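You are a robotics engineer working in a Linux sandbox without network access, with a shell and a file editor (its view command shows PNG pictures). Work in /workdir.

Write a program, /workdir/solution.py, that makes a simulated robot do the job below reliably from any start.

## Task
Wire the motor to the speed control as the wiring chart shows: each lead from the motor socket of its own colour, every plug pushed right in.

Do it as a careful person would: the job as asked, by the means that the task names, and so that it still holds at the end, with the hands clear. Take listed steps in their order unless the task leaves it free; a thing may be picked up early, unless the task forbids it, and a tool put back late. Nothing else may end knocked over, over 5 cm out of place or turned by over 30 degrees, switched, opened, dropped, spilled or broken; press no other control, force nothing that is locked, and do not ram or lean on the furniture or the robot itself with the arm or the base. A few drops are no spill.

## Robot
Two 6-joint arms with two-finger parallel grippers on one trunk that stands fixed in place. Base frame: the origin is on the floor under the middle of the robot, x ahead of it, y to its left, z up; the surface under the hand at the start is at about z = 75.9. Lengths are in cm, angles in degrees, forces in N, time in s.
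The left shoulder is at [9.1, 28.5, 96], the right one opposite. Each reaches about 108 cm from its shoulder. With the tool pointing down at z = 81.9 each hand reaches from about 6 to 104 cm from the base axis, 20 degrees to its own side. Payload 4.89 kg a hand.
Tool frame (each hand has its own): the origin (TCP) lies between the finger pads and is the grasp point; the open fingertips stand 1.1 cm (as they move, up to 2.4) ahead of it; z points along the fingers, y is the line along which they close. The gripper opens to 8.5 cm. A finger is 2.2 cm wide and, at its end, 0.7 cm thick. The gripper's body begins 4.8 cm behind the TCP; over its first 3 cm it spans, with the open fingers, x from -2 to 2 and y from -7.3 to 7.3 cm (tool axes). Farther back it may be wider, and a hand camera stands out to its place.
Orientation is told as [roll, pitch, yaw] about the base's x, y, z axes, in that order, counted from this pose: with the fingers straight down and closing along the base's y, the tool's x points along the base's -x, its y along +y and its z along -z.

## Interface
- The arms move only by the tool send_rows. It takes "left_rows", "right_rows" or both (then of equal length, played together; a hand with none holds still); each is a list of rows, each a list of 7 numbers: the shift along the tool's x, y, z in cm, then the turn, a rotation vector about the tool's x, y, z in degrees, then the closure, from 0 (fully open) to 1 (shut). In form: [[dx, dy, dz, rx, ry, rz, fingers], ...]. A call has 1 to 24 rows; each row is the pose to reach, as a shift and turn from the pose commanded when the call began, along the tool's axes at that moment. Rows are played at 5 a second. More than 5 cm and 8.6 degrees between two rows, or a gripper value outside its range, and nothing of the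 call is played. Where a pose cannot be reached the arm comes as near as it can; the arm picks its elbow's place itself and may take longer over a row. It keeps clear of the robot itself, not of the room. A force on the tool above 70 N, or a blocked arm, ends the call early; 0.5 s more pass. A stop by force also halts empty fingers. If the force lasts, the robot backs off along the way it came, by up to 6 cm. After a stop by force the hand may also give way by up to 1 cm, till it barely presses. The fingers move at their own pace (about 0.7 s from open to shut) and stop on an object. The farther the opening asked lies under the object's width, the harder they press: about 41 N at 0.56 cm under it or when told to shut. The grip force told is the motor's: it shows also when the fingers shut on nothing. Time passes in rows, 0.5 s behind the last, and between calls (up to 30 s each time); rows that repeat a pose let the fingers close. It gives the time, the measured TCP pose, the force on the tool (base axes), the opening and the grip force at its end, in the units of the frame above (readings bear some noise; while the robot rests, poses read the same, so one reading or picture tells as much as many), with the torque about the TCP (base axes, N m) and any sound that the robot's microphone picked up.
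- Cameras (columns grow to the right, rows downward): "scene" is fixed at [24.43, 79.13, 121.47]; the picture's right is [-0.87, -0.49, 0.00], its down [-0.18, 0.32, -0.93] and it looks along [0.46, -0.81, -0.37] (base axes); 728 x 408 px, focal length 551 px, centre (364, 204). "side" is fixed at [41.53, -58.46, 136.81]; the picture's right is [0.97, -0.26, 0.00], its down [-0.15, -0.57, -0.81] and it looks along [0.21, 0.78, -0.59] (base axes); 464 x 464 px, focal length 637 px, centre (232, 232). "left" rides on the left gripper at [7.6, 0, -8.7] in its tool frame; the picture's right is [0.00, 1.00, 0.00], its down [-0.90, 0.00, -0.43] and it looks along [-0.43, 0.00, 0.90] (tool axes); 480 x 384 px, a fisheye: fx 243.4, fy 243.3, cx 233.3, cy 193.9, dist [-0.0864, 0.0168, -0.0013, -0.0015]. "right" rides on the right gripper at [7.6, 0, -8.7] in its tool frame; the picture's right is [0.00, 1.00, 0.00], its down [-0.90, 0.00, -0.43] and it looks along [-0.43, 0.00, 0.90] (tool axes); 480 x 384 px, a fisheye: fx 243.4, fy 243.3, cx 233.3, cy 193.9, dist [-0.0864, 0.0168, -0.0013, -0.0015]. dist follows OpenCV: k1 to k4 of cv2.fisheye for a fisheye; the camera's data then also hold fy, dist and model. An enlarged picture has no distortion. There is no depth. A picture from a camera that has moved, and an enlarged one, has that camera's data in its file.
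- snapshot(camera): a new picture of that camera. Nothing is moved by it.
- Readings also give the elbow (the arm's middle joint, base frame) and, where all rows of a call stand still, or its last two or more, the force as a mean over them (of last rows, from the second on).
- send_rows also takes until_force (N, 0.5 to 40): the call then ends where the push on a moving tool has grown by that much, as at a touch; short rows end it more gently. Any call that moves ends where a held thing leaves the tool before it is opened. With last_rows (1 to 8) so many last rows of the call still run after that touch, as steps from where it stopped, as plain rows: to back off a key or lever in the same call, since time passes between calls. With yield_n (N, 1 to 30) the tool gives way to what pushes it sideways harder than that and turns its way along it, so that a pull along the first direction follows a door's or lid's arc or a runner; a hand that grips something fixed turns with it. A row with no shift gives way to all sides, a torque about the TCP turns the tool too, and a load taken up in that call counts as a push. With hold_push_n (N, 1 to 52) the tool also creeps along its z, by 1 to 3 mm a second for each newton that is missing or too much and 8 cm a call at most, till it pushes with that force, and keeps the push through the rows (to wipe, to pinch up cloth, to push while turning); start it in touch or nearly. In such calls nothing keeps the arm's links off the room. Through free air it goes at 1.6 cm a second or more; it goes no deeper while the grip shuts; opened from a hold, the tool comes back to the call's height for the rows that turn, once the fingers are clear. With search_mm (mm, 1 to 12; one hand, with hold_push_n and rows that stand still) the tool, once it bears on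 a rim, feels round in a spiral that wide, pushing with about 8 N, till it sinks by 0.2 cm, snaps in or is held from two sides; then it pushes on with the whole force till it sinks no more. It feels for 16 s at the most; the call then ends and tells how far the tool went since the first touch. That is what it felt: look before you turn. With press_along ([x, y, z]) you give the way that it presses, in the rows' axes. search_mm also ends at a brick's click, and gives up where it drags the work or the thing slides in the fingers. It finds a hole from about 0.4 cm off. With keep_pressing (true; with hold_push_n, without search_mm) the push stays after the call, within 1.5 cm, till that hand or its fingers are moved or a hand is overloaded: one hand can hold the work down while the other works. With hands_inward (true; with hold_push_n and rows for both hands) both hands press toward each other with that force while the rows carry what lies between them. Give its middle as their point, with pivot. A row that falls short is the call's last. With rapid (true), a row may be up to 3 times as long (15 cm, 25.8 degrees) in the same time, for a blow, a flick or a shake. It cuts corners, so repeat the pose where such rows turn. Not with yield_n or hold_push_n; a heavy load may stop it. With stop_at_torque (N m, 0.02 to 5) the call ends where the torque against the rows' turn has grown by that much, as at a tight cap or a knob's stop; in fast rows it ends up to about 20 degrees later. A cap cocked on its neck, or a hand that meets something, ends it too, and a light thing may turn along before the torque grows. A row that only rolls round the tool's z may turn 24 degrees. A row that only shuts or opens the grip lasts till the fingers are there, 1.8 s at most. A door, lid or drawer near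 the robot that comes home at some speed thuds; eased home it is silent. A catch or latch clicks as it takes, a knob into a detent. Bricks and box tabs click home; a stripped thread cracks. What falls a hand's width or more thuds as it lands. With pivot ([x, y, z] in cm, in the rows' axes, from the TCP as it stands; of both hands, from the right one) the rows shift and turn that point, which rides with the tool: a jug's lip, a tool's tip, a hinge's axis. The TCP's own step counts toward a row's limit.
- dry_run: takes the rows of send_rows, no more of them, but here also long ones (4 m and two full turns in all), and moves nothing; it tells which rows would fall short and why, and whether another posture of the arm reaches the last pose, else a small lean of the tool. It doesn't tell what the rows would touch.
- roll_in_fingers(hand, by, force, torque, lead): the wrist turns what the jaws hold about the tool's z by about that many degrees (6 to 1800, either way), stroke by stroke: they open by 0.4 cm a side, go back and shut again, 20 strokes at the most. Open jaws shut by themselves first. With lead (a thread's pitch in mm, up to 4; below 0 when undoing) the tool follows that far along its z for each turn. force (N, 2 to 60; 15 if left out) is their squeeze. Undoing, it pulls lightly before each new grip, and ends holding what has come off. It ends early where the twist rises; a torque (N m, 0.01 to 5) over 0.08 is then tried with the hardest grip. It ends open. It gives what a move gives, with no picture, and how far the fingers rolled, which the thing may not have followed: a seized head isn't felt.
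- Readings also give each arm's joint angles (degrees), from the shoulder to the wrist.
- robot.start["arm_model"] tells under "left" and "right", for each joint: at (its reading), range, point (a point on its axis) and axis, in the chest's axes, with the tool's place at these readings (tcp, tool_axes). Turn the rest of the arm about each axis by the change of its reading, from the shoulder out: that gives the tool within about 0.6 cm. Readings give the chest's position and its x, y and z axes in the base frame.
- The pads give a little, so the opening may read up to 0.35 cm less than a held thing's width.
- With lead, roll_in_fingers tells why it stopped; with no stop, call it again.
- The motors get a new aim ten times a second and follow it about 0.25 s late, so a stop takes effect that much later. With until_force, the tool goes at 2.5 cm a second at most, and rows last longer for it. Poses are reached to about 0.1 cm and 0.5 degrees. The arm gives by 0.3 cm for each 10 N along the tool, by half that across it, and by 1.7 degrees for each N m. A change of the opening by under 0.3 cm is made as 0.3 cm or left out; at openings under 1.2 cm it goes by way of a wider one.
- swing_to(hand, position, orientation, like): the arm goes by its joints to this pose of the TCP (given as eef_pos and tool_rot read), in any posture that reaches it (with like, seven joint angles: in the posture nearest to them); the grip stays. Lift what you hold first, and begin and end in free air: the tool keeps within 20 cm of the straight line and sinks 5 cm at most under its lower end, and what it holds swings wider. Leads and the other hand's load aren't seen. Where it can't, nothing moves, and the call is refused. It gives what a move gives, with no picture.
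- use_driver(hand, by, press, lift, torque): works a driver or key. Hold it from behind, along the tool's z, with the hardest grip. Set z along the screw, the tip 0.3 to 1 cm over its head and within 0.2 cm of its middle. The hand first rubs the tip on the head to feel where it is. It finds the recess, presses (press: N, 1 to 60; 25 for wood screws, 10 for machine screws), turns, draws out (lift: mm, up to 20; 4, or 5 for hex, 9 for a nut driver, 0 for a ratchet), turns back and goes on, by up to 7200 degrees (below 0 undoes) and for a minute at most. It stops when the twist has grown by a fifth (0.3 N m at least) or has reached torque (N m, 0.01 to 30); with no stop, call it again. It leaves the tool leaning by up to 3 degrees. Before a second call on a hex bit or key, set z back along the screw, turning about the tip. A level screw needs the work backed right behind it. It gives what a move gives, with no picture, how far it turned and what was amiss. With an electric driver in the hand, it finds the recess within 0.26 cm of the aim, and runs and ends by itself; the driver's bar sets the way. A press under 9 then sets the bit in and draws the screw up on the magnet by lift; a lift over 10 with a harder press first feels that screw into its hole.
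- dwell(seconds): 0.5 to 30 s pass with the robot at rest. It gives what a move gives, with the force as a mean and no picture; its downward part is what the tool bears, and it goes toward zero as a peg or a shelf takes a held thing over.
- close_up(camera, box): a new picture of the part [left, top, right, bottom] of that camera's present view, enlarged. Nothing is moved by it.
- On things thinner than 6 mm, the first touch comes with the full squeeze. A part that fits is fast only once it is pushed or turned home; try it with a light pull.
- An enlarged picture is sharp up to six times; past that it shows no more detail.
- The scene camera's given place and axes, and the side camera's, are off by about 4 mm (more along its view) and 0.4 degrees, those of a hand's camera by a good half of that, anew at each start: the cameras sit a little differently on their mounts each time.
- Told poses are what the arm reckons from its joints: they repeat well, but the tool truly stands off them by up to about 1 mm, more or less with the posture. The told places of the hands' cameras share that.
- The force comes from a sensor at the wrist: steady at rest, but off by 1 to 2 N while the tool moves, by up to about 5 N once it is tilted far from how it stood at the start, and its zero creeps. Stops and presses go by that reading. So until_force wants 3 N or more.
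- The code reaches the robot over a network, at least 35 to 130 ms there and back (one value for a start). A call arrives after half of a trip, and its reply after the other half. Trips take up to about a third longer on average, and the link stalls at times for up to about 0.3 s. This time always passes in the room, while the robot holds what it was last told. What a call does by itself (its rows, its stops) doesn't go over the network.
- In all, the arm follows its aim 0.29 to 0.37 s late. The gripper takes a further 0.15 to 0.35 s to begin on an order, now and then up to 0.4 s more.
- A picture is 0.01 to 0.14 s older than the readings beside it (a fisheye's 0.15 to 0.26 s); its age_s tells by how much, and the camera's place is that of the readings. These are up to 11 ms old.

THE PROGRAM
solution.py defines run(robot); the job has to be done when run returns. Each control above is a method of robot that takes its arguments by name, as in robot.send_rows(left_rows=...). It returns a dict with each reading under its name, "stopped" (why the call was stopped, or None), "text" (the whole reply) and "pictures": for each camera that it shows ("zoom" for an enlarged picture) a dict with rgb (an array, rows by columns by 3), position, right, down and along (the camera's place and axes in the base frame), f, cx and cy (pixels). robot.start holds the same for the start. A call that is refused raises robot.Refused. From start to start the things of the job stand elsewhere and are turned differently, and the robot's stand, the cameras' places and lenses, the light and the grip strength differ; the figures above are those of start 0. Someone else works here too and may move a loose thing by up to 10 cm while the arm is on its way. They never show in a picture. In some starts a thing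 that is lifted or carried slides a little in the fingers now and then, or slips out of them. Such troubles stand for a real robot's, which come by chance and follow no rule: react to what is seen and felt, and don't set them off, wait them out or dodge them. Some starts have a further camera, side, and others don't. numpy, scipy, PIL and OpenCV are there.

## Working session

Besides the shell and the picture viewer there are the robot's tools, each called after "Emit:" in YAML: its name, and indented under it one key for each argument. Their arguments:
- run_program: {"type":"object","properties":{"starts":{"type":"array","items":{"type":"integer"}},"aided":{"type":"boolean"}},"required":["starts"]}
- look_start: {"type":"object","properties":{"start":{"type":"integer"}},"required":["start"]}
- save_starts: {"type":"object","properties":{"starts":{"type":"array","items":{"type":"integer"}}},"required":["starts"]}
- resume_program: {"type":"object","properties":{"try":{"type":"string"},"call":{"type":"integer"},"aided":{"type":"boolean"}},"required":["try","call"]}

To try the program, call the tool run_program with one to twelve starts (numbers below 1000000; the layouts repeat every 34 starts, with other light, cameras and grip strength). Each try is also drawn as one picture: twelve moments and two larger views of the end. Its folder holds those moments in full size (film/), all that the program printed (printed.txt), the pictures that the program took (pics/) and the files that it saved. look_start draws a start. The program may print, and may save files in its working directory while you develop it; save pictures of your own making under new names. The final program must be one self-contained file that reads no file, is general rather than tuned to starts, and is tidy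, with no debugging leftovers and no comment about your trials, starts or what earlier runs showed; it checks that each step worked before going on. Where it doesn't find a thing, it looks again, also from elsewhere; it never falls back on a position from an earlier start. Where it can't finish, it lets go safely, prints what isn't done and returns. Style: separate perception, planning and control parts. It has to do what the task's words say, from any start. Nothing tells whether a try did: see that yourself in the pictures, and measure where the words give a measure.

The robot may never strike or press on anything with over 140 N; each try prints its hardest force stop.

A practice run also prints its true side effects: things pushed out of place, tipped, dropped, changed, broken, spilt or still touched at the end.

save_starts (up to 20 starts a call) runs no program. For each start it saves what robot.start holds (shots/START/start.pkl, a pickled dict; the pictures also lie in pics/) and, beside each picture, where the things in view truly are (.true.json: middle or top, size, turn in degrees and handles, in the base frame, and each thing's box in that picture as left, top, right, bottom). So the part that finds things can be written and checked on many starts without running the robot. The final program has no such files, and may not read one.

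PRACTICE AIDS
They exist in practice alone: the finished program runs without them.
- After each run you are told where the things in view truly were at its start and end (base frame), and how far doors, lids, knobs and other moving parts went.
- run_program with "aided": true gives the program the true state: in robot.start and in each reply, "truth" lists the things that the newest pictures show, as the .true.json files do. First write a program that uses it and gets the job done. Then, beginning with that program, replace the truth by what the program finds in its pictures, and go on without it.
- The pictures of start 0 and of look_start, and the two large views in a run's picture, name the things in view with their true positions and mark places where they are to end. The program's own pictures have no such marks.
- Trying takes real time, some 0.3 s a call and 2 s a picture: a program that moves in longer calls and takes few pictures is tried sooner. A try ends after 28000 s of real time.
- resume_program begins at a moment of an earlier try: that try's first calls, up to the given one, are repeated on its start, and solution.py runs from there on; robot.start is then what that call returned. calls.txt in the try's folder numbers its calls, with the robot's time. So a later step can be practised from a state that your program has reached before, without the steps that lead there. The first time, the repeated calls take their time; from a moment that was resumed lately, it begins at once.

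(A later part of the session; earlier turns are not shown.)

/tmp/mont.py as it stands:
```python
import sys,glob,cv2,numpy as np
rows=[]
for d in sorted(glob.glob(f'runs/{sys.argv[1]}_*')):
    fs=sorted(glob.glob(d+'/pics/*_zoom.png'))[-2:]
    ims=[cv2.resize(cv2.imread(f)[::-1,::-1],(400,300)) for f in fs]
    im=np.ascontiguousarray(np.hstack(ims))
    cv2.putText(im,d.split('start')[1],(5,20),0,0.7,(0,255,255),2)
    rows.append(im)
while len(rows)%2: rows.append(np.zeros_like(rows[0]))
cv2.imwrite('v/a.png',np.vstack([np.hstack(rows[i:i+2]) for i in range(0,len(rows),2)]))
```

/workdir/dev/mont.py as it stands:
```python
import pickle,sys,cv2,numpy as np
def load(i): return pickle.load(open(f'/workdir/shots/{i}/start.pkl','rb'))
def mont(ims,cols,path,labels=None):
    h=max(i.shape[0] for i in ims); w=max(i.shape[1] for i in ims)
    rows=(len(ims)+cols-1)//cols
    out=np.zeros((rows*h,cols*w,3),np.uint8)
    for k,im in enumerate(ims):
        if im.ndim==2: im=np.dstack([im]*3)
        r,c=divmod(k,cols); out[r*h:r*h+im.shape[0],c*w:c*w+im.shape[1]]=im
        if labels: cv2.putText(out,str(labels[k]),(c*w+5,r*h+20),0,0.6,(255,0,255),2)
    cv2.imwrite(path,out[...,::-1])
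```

View /workdir/v/a.png

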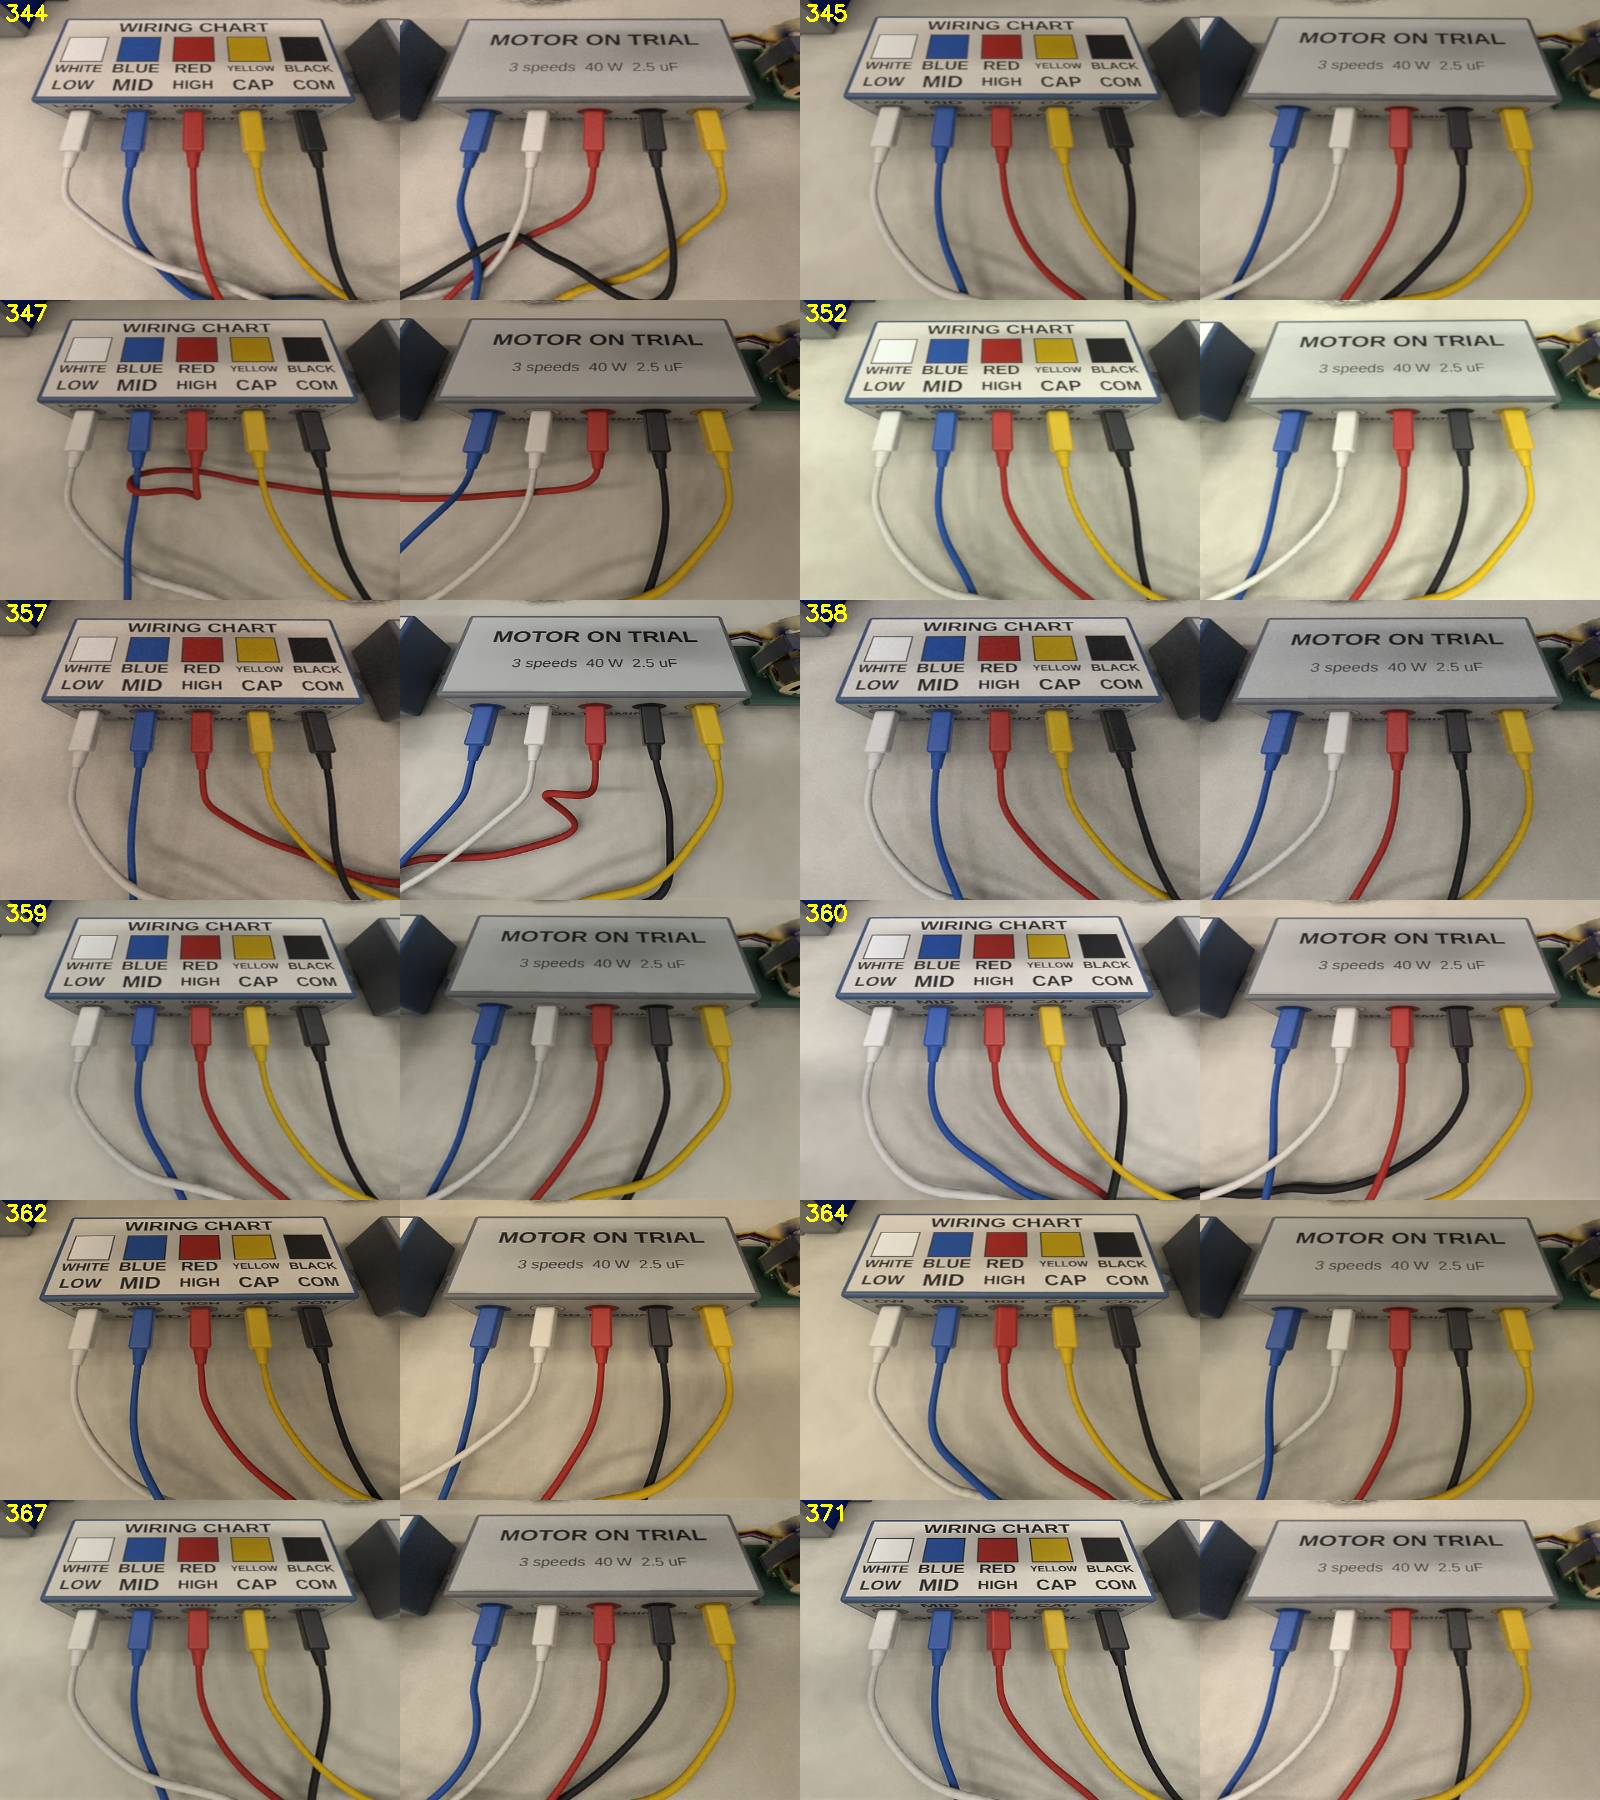

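Emit:
run_program:
  starts: [340,341,342,343,346,348,349,350,351,353,354]

```text
start 340: the program ran to its end; ended at 465 s after 224 calls; force stops 0; side effects: none; picture: runs/042_start340/film.png
truly, at the start (base frame, cm): yellow patch lead middle [61.5, 8.6, 76.2]; yellow plug middle [62.1, 29.1, 76.5], turned 67.0 degrees; yellow plug middle [60.8, -11.9, 76.5], turned -87.0 degrees; white patch lead middle [66.6, 13.9, 76.2]; white plug middle [68.1, 34.3, 76.5], turned 70.0 degrees; white plug middle [65.0, -6.6, 76.5], turned -98.0 degrees; black patch lead middle [68.3, 6.1, 76.2]; black plug middle [68.9, 26.6, 76.5], turned 77.0 degrees; black plug middle [67.5, -14.4, 76.5], turned -89.0 degrees; blue patch lead middle [72.0, 18.3, 76.2]; blue plug middle [73.7, 38.8, 76.5], turned 130.0 degrees; blue plug middle [69.8, -2.0, 76.5], turned -123.0 degrees; red patch lead middle [73.0, 5.2, 76.2]; red plug middle [74.8, 25.6, 76.5], turned 102.0 degrees; red plug middle [72.0, -15.3, 76.5], turned -102.0 degrees
truly, at the end (base frame, cm): yellow patch lead middle [67.6, 2.8, 78.7]; yellow plug middle [76.2, 15.9, 79.9], turned 81.0 degrees; yellow plug middle [76.2, -10.7, 79.9], turned 32.0 degrees; white patch lead middle [67.7, 13.3, 78.6]; white plug middle [76.2, 26.7, 79.9], turned 132.0 degrees; white plug middle [76.2, 0.1, 79.9], turned -111.0 degrees; black patch lead middle [66.6, 3.6, 78.0]; black plug middle [76.2, 12.3, 79.9], turned 72.0 degrees; black plug middle [76.2, -7.1, 79.9], turned -71.0 degrees; blue patch lead middle [66.3, 12.9, 77.8]; blue plug middle [76.2, 23.1, 79.9], turned -91.0 degrees; blue plug middle [76.2, 3.7, 79.9], turned 111.0 degrees; red patch lead middle [66.9, 7.7, 77.7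]; red plug middle [76.2, 19.5, 79.9], turned -93.0 degrees; red plug middle [76.2, -3.5, 79.9], turned 111.0 degrees
truly, parts that move: meter switch turns from 0 (shut) to 90 (open) degrees: 0 at the start, 0 to 0 on the way, 0 at the end; red mains switch turns from 0 (shut) to 90 (open) degrees: 0 at the start, 0 to 0 on the way, 0 at the end

start 341: the program ran to its end; ended at 552 s after 254 calls; force stops 0; side effects: none; picture: runs/042_start341/film.png
truly, at the start (base frame, cm): yellow patch lead middle [67.5, 3.4, 76.2]; yellow plug middle [67.3, 23.9, 76.5], turned 69.0 degrees; yellow plug middle [67.7, -17.1, 76.5], turned -85.0 degrees; white patch lead middle [70.8, 1.8, 76.2]; white plug middle [70.6, 22.3, 76.5], turned 75.0 degrees; white plug middle [70.9, -18.7, 76.5], turned -94.0 degrees; black patch lead middle [73.9, 0.8, 76.2]; black plug middle [73.8, 21.3, 76.5], turned 79.0 degrees; black plug middle [73.8, -19.7, 76.5], turned -88.0 degrees; blue patch lead middle [76.5, 16.6, 76.2]; blue plug middle [73.1, 36.8, 76.5], turned 131.0 degrees; blue plug middle [81.6, -3.1, 76.6], turned -79.0 degrees; red patch lead middle [80.2, 2.2, 76.2]; red plug middle [78.4, 22.5, 76.5], turned 84.0 degrees; red plug middle [81.2, -18.2, 76.5], turned -101.0 degrees
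truly, at the end (base frame, cm): yellow patch lead middle [72.6, -2.1, 78.8]; yellow plug middle [81.2, 10.9, 79.9], turned 104.0 degrees; yellow plug middle [81.2, -15.7, 79.9], turned 46.0 degrees; white patch lead middle [72.7, 8.2, 78.7]; white plug middle [81.2, 21.7, 79.9], turned 136.0 degrees; white plug middle [81.2, -4.9, 79.9], turned -155.0 degrees; black patch lead middle [71.3, -2.2, 77.8]; black plug middle [81.2, 7.3, 79.9], turned 127.0 degrees; black plug middle [81.2, -12.1, 79.9], turned -179.0 degrees; blue patch lead middle [71.2, 8.4, 77.7]; blue plug middle [81.2, 18.1, 79.9], turned 176.0 degrees; blue plug middle [81.2, -1.3, 79.9], turned 133.0 degrees; red patch lead middle [71.9, 2.7, 77.8]; red plug middle [81.2, 14.5, 79.9], turned 125.0 degrees; red plug middle [81.2, -8.5, 79.9], turned -74.0 degrees
truly, parts that move: meter switch turns from 0 (shut) to 90 (open) degrees: 0 at the start, 0 to 0 on the way, 0 at the end; red mains switch turns from 0 (shut) to 90 (open) degrees: 0 at the start, 0 to 0 on the way, 0 at the end

start 342: the program ran to its end; ended at 559 s after 265 calls; force stops 0; side effects: none; picture: runs/042_start342/film.png
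truly, at the start (base frame, cm): yellow patch lead middle [62.2, 10.3, 76.2]; yellow plug middle [62.0, 30.8, 76.5], turned 69.0 degrees; yellow plug middle [62.4, -10.2, 76.5], turned -85.0 degrees; white patch lead middle [67.0, 22.0, 76.2]; white plug middle [68.0, 42.3, 76.5], turned 66.0 degrees; white plug middle [65.9, 1.8, 76.5], turned -114.0 degrees; black patch lead middle [67.2, 14.2, 76.3]; black plug middle [65.8, 34.6, 76.5], turned 117.0 degrees; black plug middle [67.7, -6.3, 76.5], turned -107.0 degrees; blue patch lead middle [75.9, 21.5, 76.2]; blue plug middle [75.0, 41.9, 76.5], turned 118.0 degrees; blue plug middle [76.7, 1.0, 76.5], turned -93.0 degrees; red patch lead middle [74.8, 10.6, 76.2]; red plug middle [73.8, 31.1, 76.5], turned 99.0 degrees; red plug middle [76.0, -9.9, 76.5], turned -93.0 degrees
truly, at the end (base frame, cm): yellow patch lead middle [67.5, 2.9, 78.9]; yellow plug middle [76.1, 15.9, 79.9], turned -169.0 degrees; yellow plug middle [76.2, -10.7, 79.9], turned -30.0 degrees; white patch lead middle [68.3, 14.4, 78.6]; white plug middle [76.2, 26.7, 79.9], turned 119.0 degrees; white plug middle [76.2, 0.1, 79.9], turned -90.0 degrees; black patch lead middle [67.5, 4.8, 78.3]; black plug middle [76.2, 12.3, 79.9], turned -31.0 degrees; black plug middle [76.2, -7.1, 79.9], turned 90.0 degrees; blue patch lead middle [67.2, 11.1, 77.8]; blue plug middle [76.2, 23.1, 79.9], turned 159.0 degrees; blue plug middle [76.2, 3.7, 79.9], turned 95.0 degrees; red patch lead middle [67.6, 8.2, 77.5]; red plug middle [76.2, 19.5, 79.9], turned 4.0 degrees; red plug middle [76.2, -3.5, 79.9], turned -90.0 degrees
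truly, parts that move: meter switch turns from 0 (shut) to 90 (open) degrees: 0 at the start, 0 to 0 on the way, 0 at the end; red mains switch turns from 0 (shut) to 90 (open) degrees: 0 at the start, 0 to 0 on the way, 0 at the end

start 343: the program ran to its end; ended at 444 s after 215 calls; force stops 0; side effects: none; picture: runs/042_start343/film.png
truly, at the start (base frame, cm): yellow patch lead middle [56.4, 7.4, 76.2]; yellow plug middle [56.2, 27.9, 76.5], turned 69.0 degrees; yellow plug middle [56.6, -13.1, 76.5], turned -84.0 degrees; white patch lead middle [66.5, 13.5, 76.3]; white plug middle [70.9, 33.5, 76.5], turned 8.0 degrees; white plug middle [61.0, -6.2, 76.6], turned -107.0 degrees; black patch lead middle [62.5, 3.2, 76.2]; black plug middle [62.8, 23.7, 76.5], turned 77.0 degrees; black plug middle [62.1, -17.3, 76.5], turned -84.0 degrees; blue patch lead middle [66.0, 10.4, 76.2]; blue plug middle [66.1, 30.7, 76.5], turned 132.0 degrees; blue plug middle [65.1, -9.8, 76.5], turned -88.0 degrees; red patch lead middle [68.7, 3.2, 76.2]; red plug middle [68.8, 23.7, 76.8], turned -7.0 degrees; red plug middle [69.0, -17.3, 76.5], turned -7.0 degrees
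truly, at the end (base frame, cm): yellow patch lead middle [62.7, 2.8, 78.5]; yellow plug middle [71.2, 15.9, 79.9], turned 178.0 degrees; yellow plug middle [71.2, -10.7, 79.9], turned 19.0 degrees; white patch lead middle [63.0, 13.1, 77.8]; white plug middle [71.2, 26.7, 79.9], turned 155.0 degrees; white plug middle [71.2, 0.1, 79.9], turned -38.0 degrees; black patch lead middle [61.3, 2.6, 77.8]; black plug middle [71.2, 12.3, 79.9], turned -114.0 degrees; black plug middle [71.2, -7.1, 79.9], turned -38.0 degrees; blue patch lead middle [62.6, 11.4, 77.5]; blue plug middle [71.2, 23.1, 79.9], turned 90.0 degrees; blue plug middle [71.2, 3.7, 79.9], turned 49.0 degrees; red patch lead middle [62.4, 9.2, 77.9]; red plug middle [71.2, 19.5, 79.9], turned -139.0 degrees; red plug middle [71.2, -3.5, 79.9], turned 101.0 degrees
truly, parts that move: meter switch turns from 0 (shut) to 90 (open) degrees: 0 at the start, 0 to 0 on the way, 0 at the end; red mains switch turns from 0 (shut) to 90 (open) degrees: 0 at the start, 0 to 0 on the way, 0 at the end

start 346: the program ran to its end; ended at 522 s after 253 calls; force stops 0; side effects: none; picture: runs/042_start346/film.png
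truly, at the start (base frame, cm): yellow patch lead middle [60.7, -10.1, 76.2]; yellow plug middle [60.6, 10.4, 76.5], turned 69.0 degrees; yellow plug middle [60.8, -30.6, 76.5], turned -85.0 degrees; white patch lead middle [64.5, -10.8, 76.2]; white plug middle [64.1, 9.6, 76.5], turned 76.0 degrees; white plug middle [64.8, -31.3, 76.5], turned -93.0 degrees; black patch lead middle [68.1, -8.4, 76.2]; black plug middle [67.8, 12.1, 76.5], turned 80.0 degrees; black plug middle [68.3, -28.9, 76.5], turned -87.0 degrees; blue patch lead middle [75.2, -1.0, 76.2]; blue plug middle [73.8, 19.5, 76.5], turned 121.0 degrees; blue plug middle [76.7, -21.4, 76.5], turned -101.0 degrees; red patch lead middle [72.8, -11.5, 76.2]; red plug middle [73.4, 9.0, 76.5], turned 94.0 degrees; red plug middle [72.3, -32.0, 76.5], turned -97.0 degrees
truly, at the end (base frame, cm): yellow patch lead middle [67.6, -12.1, 78.9]; yellow plug middle [76.2, 0.9, 79.9], turned 90.0 degrees; yellow plug middle [76.2, -25.7, 79.9], turned -27.0 degrees; white patch lead middle [67.8, -1.9, 78.8]; white plug middle [76.2, 11.7, 79.9], turned 157.0 degrees; white plug middle [76.2, -14.9, 79.9], turned 146.0 degrees; black patch lead middle [66.2, -12.5, 78.0]; black plug middle [76.2, -2.7, 79.9], turned 120.0 degrees; black plug middle [76.2, -22.1, 79.9], turned 144.0 degrees; blue patch lead middle [66.3, -1.6, 77.7]; blue plug middle [76.2, 8.1, 79.9], turned -69.0 degrees; blue plug middle [76.2, -11.3, 79.9], turned 136.0 degrees; red patch lead middle [66.8, -7.2, 78.0]; red plug middle [76.2, 4.5, 79.9], turned -94.0 degrees; red plug middle [76.2, -18.5, 79.9], turned -27.0 degrees
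truly, parts that move: meter switch turns from 0 (shut) to 90 (open) degrees: 0 at the start, 0 to 0 on the way, 0 at the end; red mains switch turns from 0 (shut) to 90 (open) degrees: 0 at the start, 0 to 0 on the way, 0 at the end

start 348: the program ran to its end; ended at 516 s after 252 calls; force stops 0; side effects: none; picture: runs/042_start348/film.png
truly, at the start (base frame, cm): yellow patch lead middle [67.4, -14.0, 76.2]; yellow plug middle [66.5, 6.5, 76.5], turned 71.0 degrees; yellow plug middle [68.3, -34.5, 76.5], turned -83.0 degrees; white patch lead middle [71.9, 2.8, 76.2]; white plug middle [73.1, 23.3, 76.5], turned 72.0 degrees; white plug middle [70.9, -17.6, 76.5], turned -102.0 degrees; black patch lead middle [72.7, -6.7, 76.3]; black plug middle [66.4, 12.1, 76.5], turned 119.0 degrees; black plug middle [71.7, -26.7, 76.5], turned -73.0 degrees; blue patch lead middle [79.8, 3.6, 76.2]; blue plug middle [82.9, 23.9, 76.5], turned 132.0 degrees; blue plug middle [76.8, -16.7, 76.5], turned -128.0 degrees; red patch lead middle [80.1, -8.7, 76.3]; red plug middle [79.8, 11.8, 76.6], turned 88.0 degrees; red plug middle [80.9, -29.2, 76.5], turned -86.0 degrees
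truly, at the end (base frame, cm): yellow patch lead middle [72.6, -12.1, 78.9]; yellow plug middle [81.2, 0.9, 79.9], turned 55.0 degrees; yellow plug middle [81.2, -25.7, 79.9], turned 17.0 degrees; white patch lead middle [73.1, -1.2, 78.2]; white plug middle [81.2, 11.7, 79.9], turned 130.0 degrees; white plug middle [81.2, -14.9, 79.9], turned 74.0 degrees; black patch lead middle [72.7, -10.5, 77.7]; black plug middle [81.2, -2.7, 79.9], turned -51.0 degrees; black plug middle [81.2, -22.1, 79.9], turned -10.0 degrees; blue patch lead middle [72.3, -3.8, 78.2]; blue plug middle [81.2, 8.1, 79.9], turned 178.0 degrees; blue plug middle [81.2, -11.3, 79.9], turned 116.0 degrees; red patch lead middle [72.1, -8.0, 77.8]; red plug middle [81.2, 4.5, 79.9], turned -91.0 degrees; red plug middle [81.2, -18.5, 79.9], turned -57.0 degrees
truly, parts that move: meter switch turns from 0 (shut) to 90 (open) degrees: 0 at the start, 0 to 0 on the way, 0 at the end; red mains switch turns from 0 (shut) to 90 (open) degrees: 0 at the start, 0 to 0 on the way, 0 at the end

start 349: the program ran to its end; ended at 452 s after 213 calls; force stops 0; side effects: none; picture: runs/042_start349/film.png
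truly, at the start (base frame, cm): yellow patch lead middle [42.7, 37.5, 76.2]; yellow plug middle [28.8, 52.5, 76.5], turned 110.0 degrees; yellow plug middle [56.7, 22.5, 76.5], turned -8.0 degrees; white patch lead middle [37.1, 41.7, 76.2]; white plug middle [22.7, 56.3, 76.5], turned 119.0 degrees; white plug middle [51.4, 27.0, 76.5], turned -90.0 degrees; black patch lead middle [53.9, 36.9, 76.2]; black plug middle [39.0, 51.0, 76.5], turned 126.0 degrees; black plug middle [68.8, 22.7, 76.5], turned -41.0 degrees; blue patch lead middle [49.1, 48.8, 76.3]; blue plug middle [36.2, 64.6, 76.5], turned -156.0 degrees; blue plug middle [61.6, 32.7, 76.6], turned -49.0 degrees; red patch lead middle [53.5, 42.8, 76.3]; red plug middle [39.4, 57.6, 76.5], turned -162.0 degrees; red plug middle [67.9, 28.2, 76.5], turned -119.0 degrees; plain yoke clamp middle [31.0, 105.9, 76.3], turned 67.0 degrees
truly, at the end (base frame, cm): yellow patch lead middle [52.8, 35.7, 78.8]; yellow plug middle [49.7, 51.0, 79.9], turned 132.0 degrees; yellow plug middle [68.5, 32.2, 79.9], turned -15.0 degrees; white patch lead middle [45.3, 43.3, 78.7]; white plug middle [42.1, 58.6, 79.9], turned 137.0 degrees; white plug middle [60.9, 39.8, 79.9], turned 112.0 degrees; black patch lead middle [52.1, 34.5, 77.9]; black plug middle [52.3, 48.4, 79.9], turned -54.0 degrees; black plug middle [66.0, 34.7, 79.9], turned -51.0 degrees; blue patch lead middle [44.6, 42.0, 77.8]; blue plug middle [44.6, 56.1, 79.9], turned -40.0 degrees; blue plug middle [58.3, 42.4, 79.9], turned 143.0 degrees; red patch lead middle [49.0, 38.5, 77.8]; red plug middle [47.2, 53.5, 79.9], turned -46.0 degrees; red plug middle [63.4, 37.3, 79.9], turned 128.0 degrees
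truly, parts that move: meter switch turns from 0 (shut) to 90 (open) degrees: 0 at the start, 0 to 0 on the way, 0 at the end; red mains switch turns from 0 (shut) to 90 (open) degrees: 0 at the start, 0 to 0 on the way, 0 at the end

start 350: the program ran to its end; ended at 524 s after 253 calls; force stops 0; side effects: none; picture: runs/042_start350/film.png
truly, at the start (base frame, cm): yellow patch lead middle [67.6, -17.1, 76.2]; yellow plug middle [68.3, 3.4, 76.5], turned 66.0 degrees; yellow plug middle [66.8, -37.6, 76.5], turned -87.0 degrees; white patch lead middle [70.9, -4.3, 76.2]; white plug middle [70.5, 16.2, 76.5], turned 76.0 degrees; white plug middle [71.3, -24.8, 76.5], turned -95.0 degrees; black patch lead middle [72.6, -15.3, 76.2]; black plug middle [73.2, 5.2, 76.5], turned 77.0 degrees; black plug middle [71.9, -35.7, 76.5], turned -89.0 degrees; blue patch lead middle [76.8, -0.2, 76.2]; blue plug middle [76.8, 20.3, 76.5], turned 117.0 degrees; blue plug middle [76.9, -20.7, 76.5], turned -104.0 degrees; red patch lead middle [78.8, -11.0, 76.2]; red plug middle [80.9, 9.4, 76.5], turned 90.0 degrees; red plug middle [76.8, -31.4, 76.5], turned -102.0 degrees
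truly, at the end (base frame, cm): yellow patch lead middle [72.6, -17.2, 78.7]; yellow plug middle [81.2, -4.1, 79.9], turned 51.0 degrees; yellow plug middle [81.2, -30.7, 79.9], turned 27.0 degrees; white patch lead middle [72.6, -6.5, 78.6]; white plug middle [81.2, 6.7, 79.9], turned -30.0 degrees; white plug middle [81.1, -19.9, 79.9], turned -86.0 degrees; black patch lead middle [71.4, -17.0, 77.9]; black plug middle [81.2, -7.7, 79.9], turned 45.0 degrees; black plug middle [81.2, -27.1, 79.9], turned -15.0 degrees; blue patch lead middle [71.3, -6.5, 77.8]; blue plug middle [81.2, 3.1, 79.9], turned -164.0 degrees; blue plug middle [81.2, -16.3, 79.9], turned 127.0 degrees; red patch lead middle [71.8, -12.2, 77.8]; red plug middle [81.2, -0.5, 79.9], turned 179.0 degrees; red plug middle [81.1, -23.5, 79.9], turned 90.0 degrees
truly, parts that move: meter switch turns from 0 (shut) to 90 (open) degrees: 0 at the start, 0 to 0 on the way, 0 at the end; red mains switch turns from 0 (shut) to 90 (open) degrees: 0 at the start, 0 to 0 on the way, 0 at the end

start 351: the program ran to its end; ended at 565 s after 256 calls; force stops 0; side effects: none; picture: runs/042_start351/film.png
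truly, at the start (base frame, cm): yellow patch lead middle [67.3, -15.9, 76.2]; yellow plug middle [66.3, 4.5, 76.5], turned 71.0 degrees; yellow plug middle [68.3, -36.4, 76.5], turned -85.0 degrees; white patch lead middle [69.7, -8.0, 76.2]; white plug middle [70.3, 12.5, 76.5], turned 72.0 degrees; white plug middle [69.0, -28.5, 76.5], turned -89.0 degrees; black patch lead middle [73.0, -11.4, 76.2]; black plug middle [73.6, 9.1, 76.5], turned 78.0 degrees; black plug middle [72.3, -31.9, 76.5], turned -89.0 degrees; blue patch lead middle [77.2, 5.5, 76.2]; blue plug middle [73.4, 25.6, 76.5], turned 120.0 degrees; blue plug middle [81.6, -14.5, 76.5], turned -117.0 degrees; red patch lead middle [78.9, -11.3, 76.3]; red plug middle [79.5, 9.0, 76.5], turned 86.0 degrees; red plug middle [80.6, -31.3, 76.5], turned -118.0 degrees
truly, at the end (base frame, cm): yellow patch lead middle [72.6, -12.2, 78.7]; yellow plug middle [81.2, 0.9, 79.9], turned 63.0 degrees; yellow plug middle [81.2, -25.7, 79.9], turned 27.0 degrees; white patch lead middle [72.7, -1.6, 78.6]; white plug middle [81.2, 11.7, 79.9], turned 52.0 degrees; white plug middle [81.2, -14.9, 79.9], turned -63.0 degrees; black patch lead middle [71.3, -12.5, 77.8]; black plug middle [81.2, -2.7, 79.9], turned 171.0 degrees; black plug middle [81.2, -22.1, 79.9], turned -98.0 degrees; blue patch lead middle [71.5, -0.8, 77.6]; blue plug middle [81.2, 8.1, 79.9], turned 166.0 degrees; blue plug middle [81.2, -11.3, 79.9], turned -63.0 degrees; red patch lead middle [71.7, -7.2, 78.1]; red plug middle [81.2, 4.5, 79.9], turned 63.0 degrees; red plug middle [81.2, -18.5, 79.9], turned 89.0 degrees
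truly, parts that move: meter switch turns from 0 (shut) to 90 (open) degrees: 0 at the start, 0 to 0 on the way, 0 at the end; red mains switch turns from 0 (shut) to 90 (open) degrees: 0 at the start, 0 to 0 on the way, 0 at the end

start 353: the program ran to its end; ended at 579 s after 271 calls; force stops 0; side effects: none; picture: runs/042_start353/film.png
truly, at the start (base frame, cm): yellow patch lead middle [72.9, -12.2, 76.2]; yellow plug middle [72.9, 8.3, 76.5], turned 69.0 degrees; yellow plug middle [73.0, -32.7, 76.5], turned -85.0 degrees; white patch lead middle [76.0, -11.7, 76.2]; white plug middle [75.9, 8.8, 76.5], turned 75.0 degrees; white plug middle [76.0, -32.2, 76.5], turned -94.0 degrees; black patch lead middle [79.0, -17.8, 76.2]; black plug middle [78.9, 2.7, 76.5], turned 79.0 degrees; black plug middle [79.0, -38.3, 76.5], turned -88.0 degrees; blue patch lead middle [81.9, -1.2, 76.2]; blue plug middle [82.9, 19.3, 76.5], turned 114.0 degrees; blue plug middle [80.9, -21.7, 76.5], turned -107.0 degrees; red patch lead middle [84.3, -14.6, 76.2]; red plug middle [86.3, 5.8, 76.5], turned 90.0 degrees; red plug middle [82.5, -35.0, 76.5], turned -101.0 degrees
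truly, at the end (base frame, cm): yellow patch lead middle [77.6, -17.1, 78.8]; yellow plug middle [86.2, -4.1, 79.9], turned -102.0 degrees; yellow plug middle [86.2, -30.7, 79.9], turned -45.0 degrees; white patch lead middle [77.9, -7.2, 78.7]; white plug middle [86.2, 6.7, 79.9], turned 59.0 degrees; white plug middle [86.2, -19.9, 79.9], turned -102.0 degrees; black patch lead middle [76.3, -17.7, 77.8]; black plug middle [86.2, -7.7, 79.9], turned -153.0 degrees; black plug middle [86.2, -27.1, 79.9], turned -91.0 degrees; blue patch lead middle [76.4, -6.2, 77.6]; blue plug middle [86.2, 3.1, 79.9], turned -105.0 degrees; blue plug middle [86.2, -16.3, 79.9], turned 135.0 degrees; red patch lead middle [76.9, -12.4, 77.7]; red plug middle [86.2, -0.5, 79.9], turned -170.0 degrees; red plug middle [86.2, -23.5, 79.9], turned 90.0 degrees
truly, parts that move: meter switch turns from 0 (shut) to 90 (open) degrees: 0 at the start, 0 to 0 on the way, 0 at the end; red mains switch turns from 0 (shut) to 90 (open) degrees: 0 at the start, 0 to 0 on the way, 0 at the end

start 354: the program ran to its end; ended at 540 s after 254 calls; force stops 0; side effects: none; picture: runs/042_start354/film.png
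truly, at the start (base frame, cm): yellow patch lead middle [72.5, 0.0, 76.2]; yellow plug middle [72.9, 20.5, 76.5], turned 67.0 degrees; yellow plug middle [72.0, -20.5, 76.5], turned -86.0 degrees; white patch lead middle [76.9, 2.9, 76.2]; white plug middle [77.4, 23.4, 76.5], turned 72.0 degrees; white plug middle [76.3, -17.6, 76.5], turned -95.0 degrees; black patch lead middle [78.3, -10.1, 76.2]; black plug middle [78.2, 10.4, 76.5], turned 83.0 degrees; black plug middle [78.4, -30.6, 76.5], turned -87.0 degrees; blue patch lead middle [80.8, 7.4, 76.2]; blue plug middle [81.5, 27.9, 76.5], turned 115.0 degrees; blue plug middle [80.2, -13.1, 76.5], turned -106.0 degrees; red patch lead middle [85.1, -0.5, 76.2]; red plug middle [85.1, 20.0, 76.5], turned 96.0 degrees; red plug middle [85.2, -21.0, 76.5], turned -96.0 degrees
truly, at the end (base frame, cm): yellow patch lead middle [77.6, -7.1, 78.7]; yellow plug middle [86.2, 5.9, 79.9], turned 157.0 degrees; yellow plug middle [86.2, -20.7, 79.9], turned -67.0 degrees; white patch lead middle [77.7, 3.4, 78.5]; white plug middle [86.2, 16.7, 79.9], turned 111.0 degrees; white plug middle [86.2, -9.9, 79.9], turned 85.0 degrees; black patch lead middle [76.4, -8.2, 77.6]; black plug middle [86.2, 2.3, 79.9], turned 99.0 degrees; black plug middle [86.2, -17.1, 79.9], turned 36.0 degrees; blue patch lead middle [76.2, 3.3, 77.7]; blue plug middle [86.2, 13.1, 79.9], turned -145.0 degrees; blue plug middle [86.2, -6.3, 79.9], turned -156.0 degrees; red patch lead middle [77.5, -3.2, 77.7]; red plug middle [86.2, 9.5, 79.9], turned -97.0 degrees; red plug middle [86.2, -13.5, 79.9], turned 98.0 degrees
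truly, parts that move: meter switch turns from 0 (shut) to 90 (open) degrees: 0 at the start, 0 to 0 on the way, 0 at the end; red mains switch turns from 0 (shut) to 90 (open) degrees: 0 at the start, 0 to 0 on the way, 0 at the end
```

```bash
cd /workdir; cat runs/042*/printed.txt; python3 /tmp/mont.py 042
```

```text
(no output)
```

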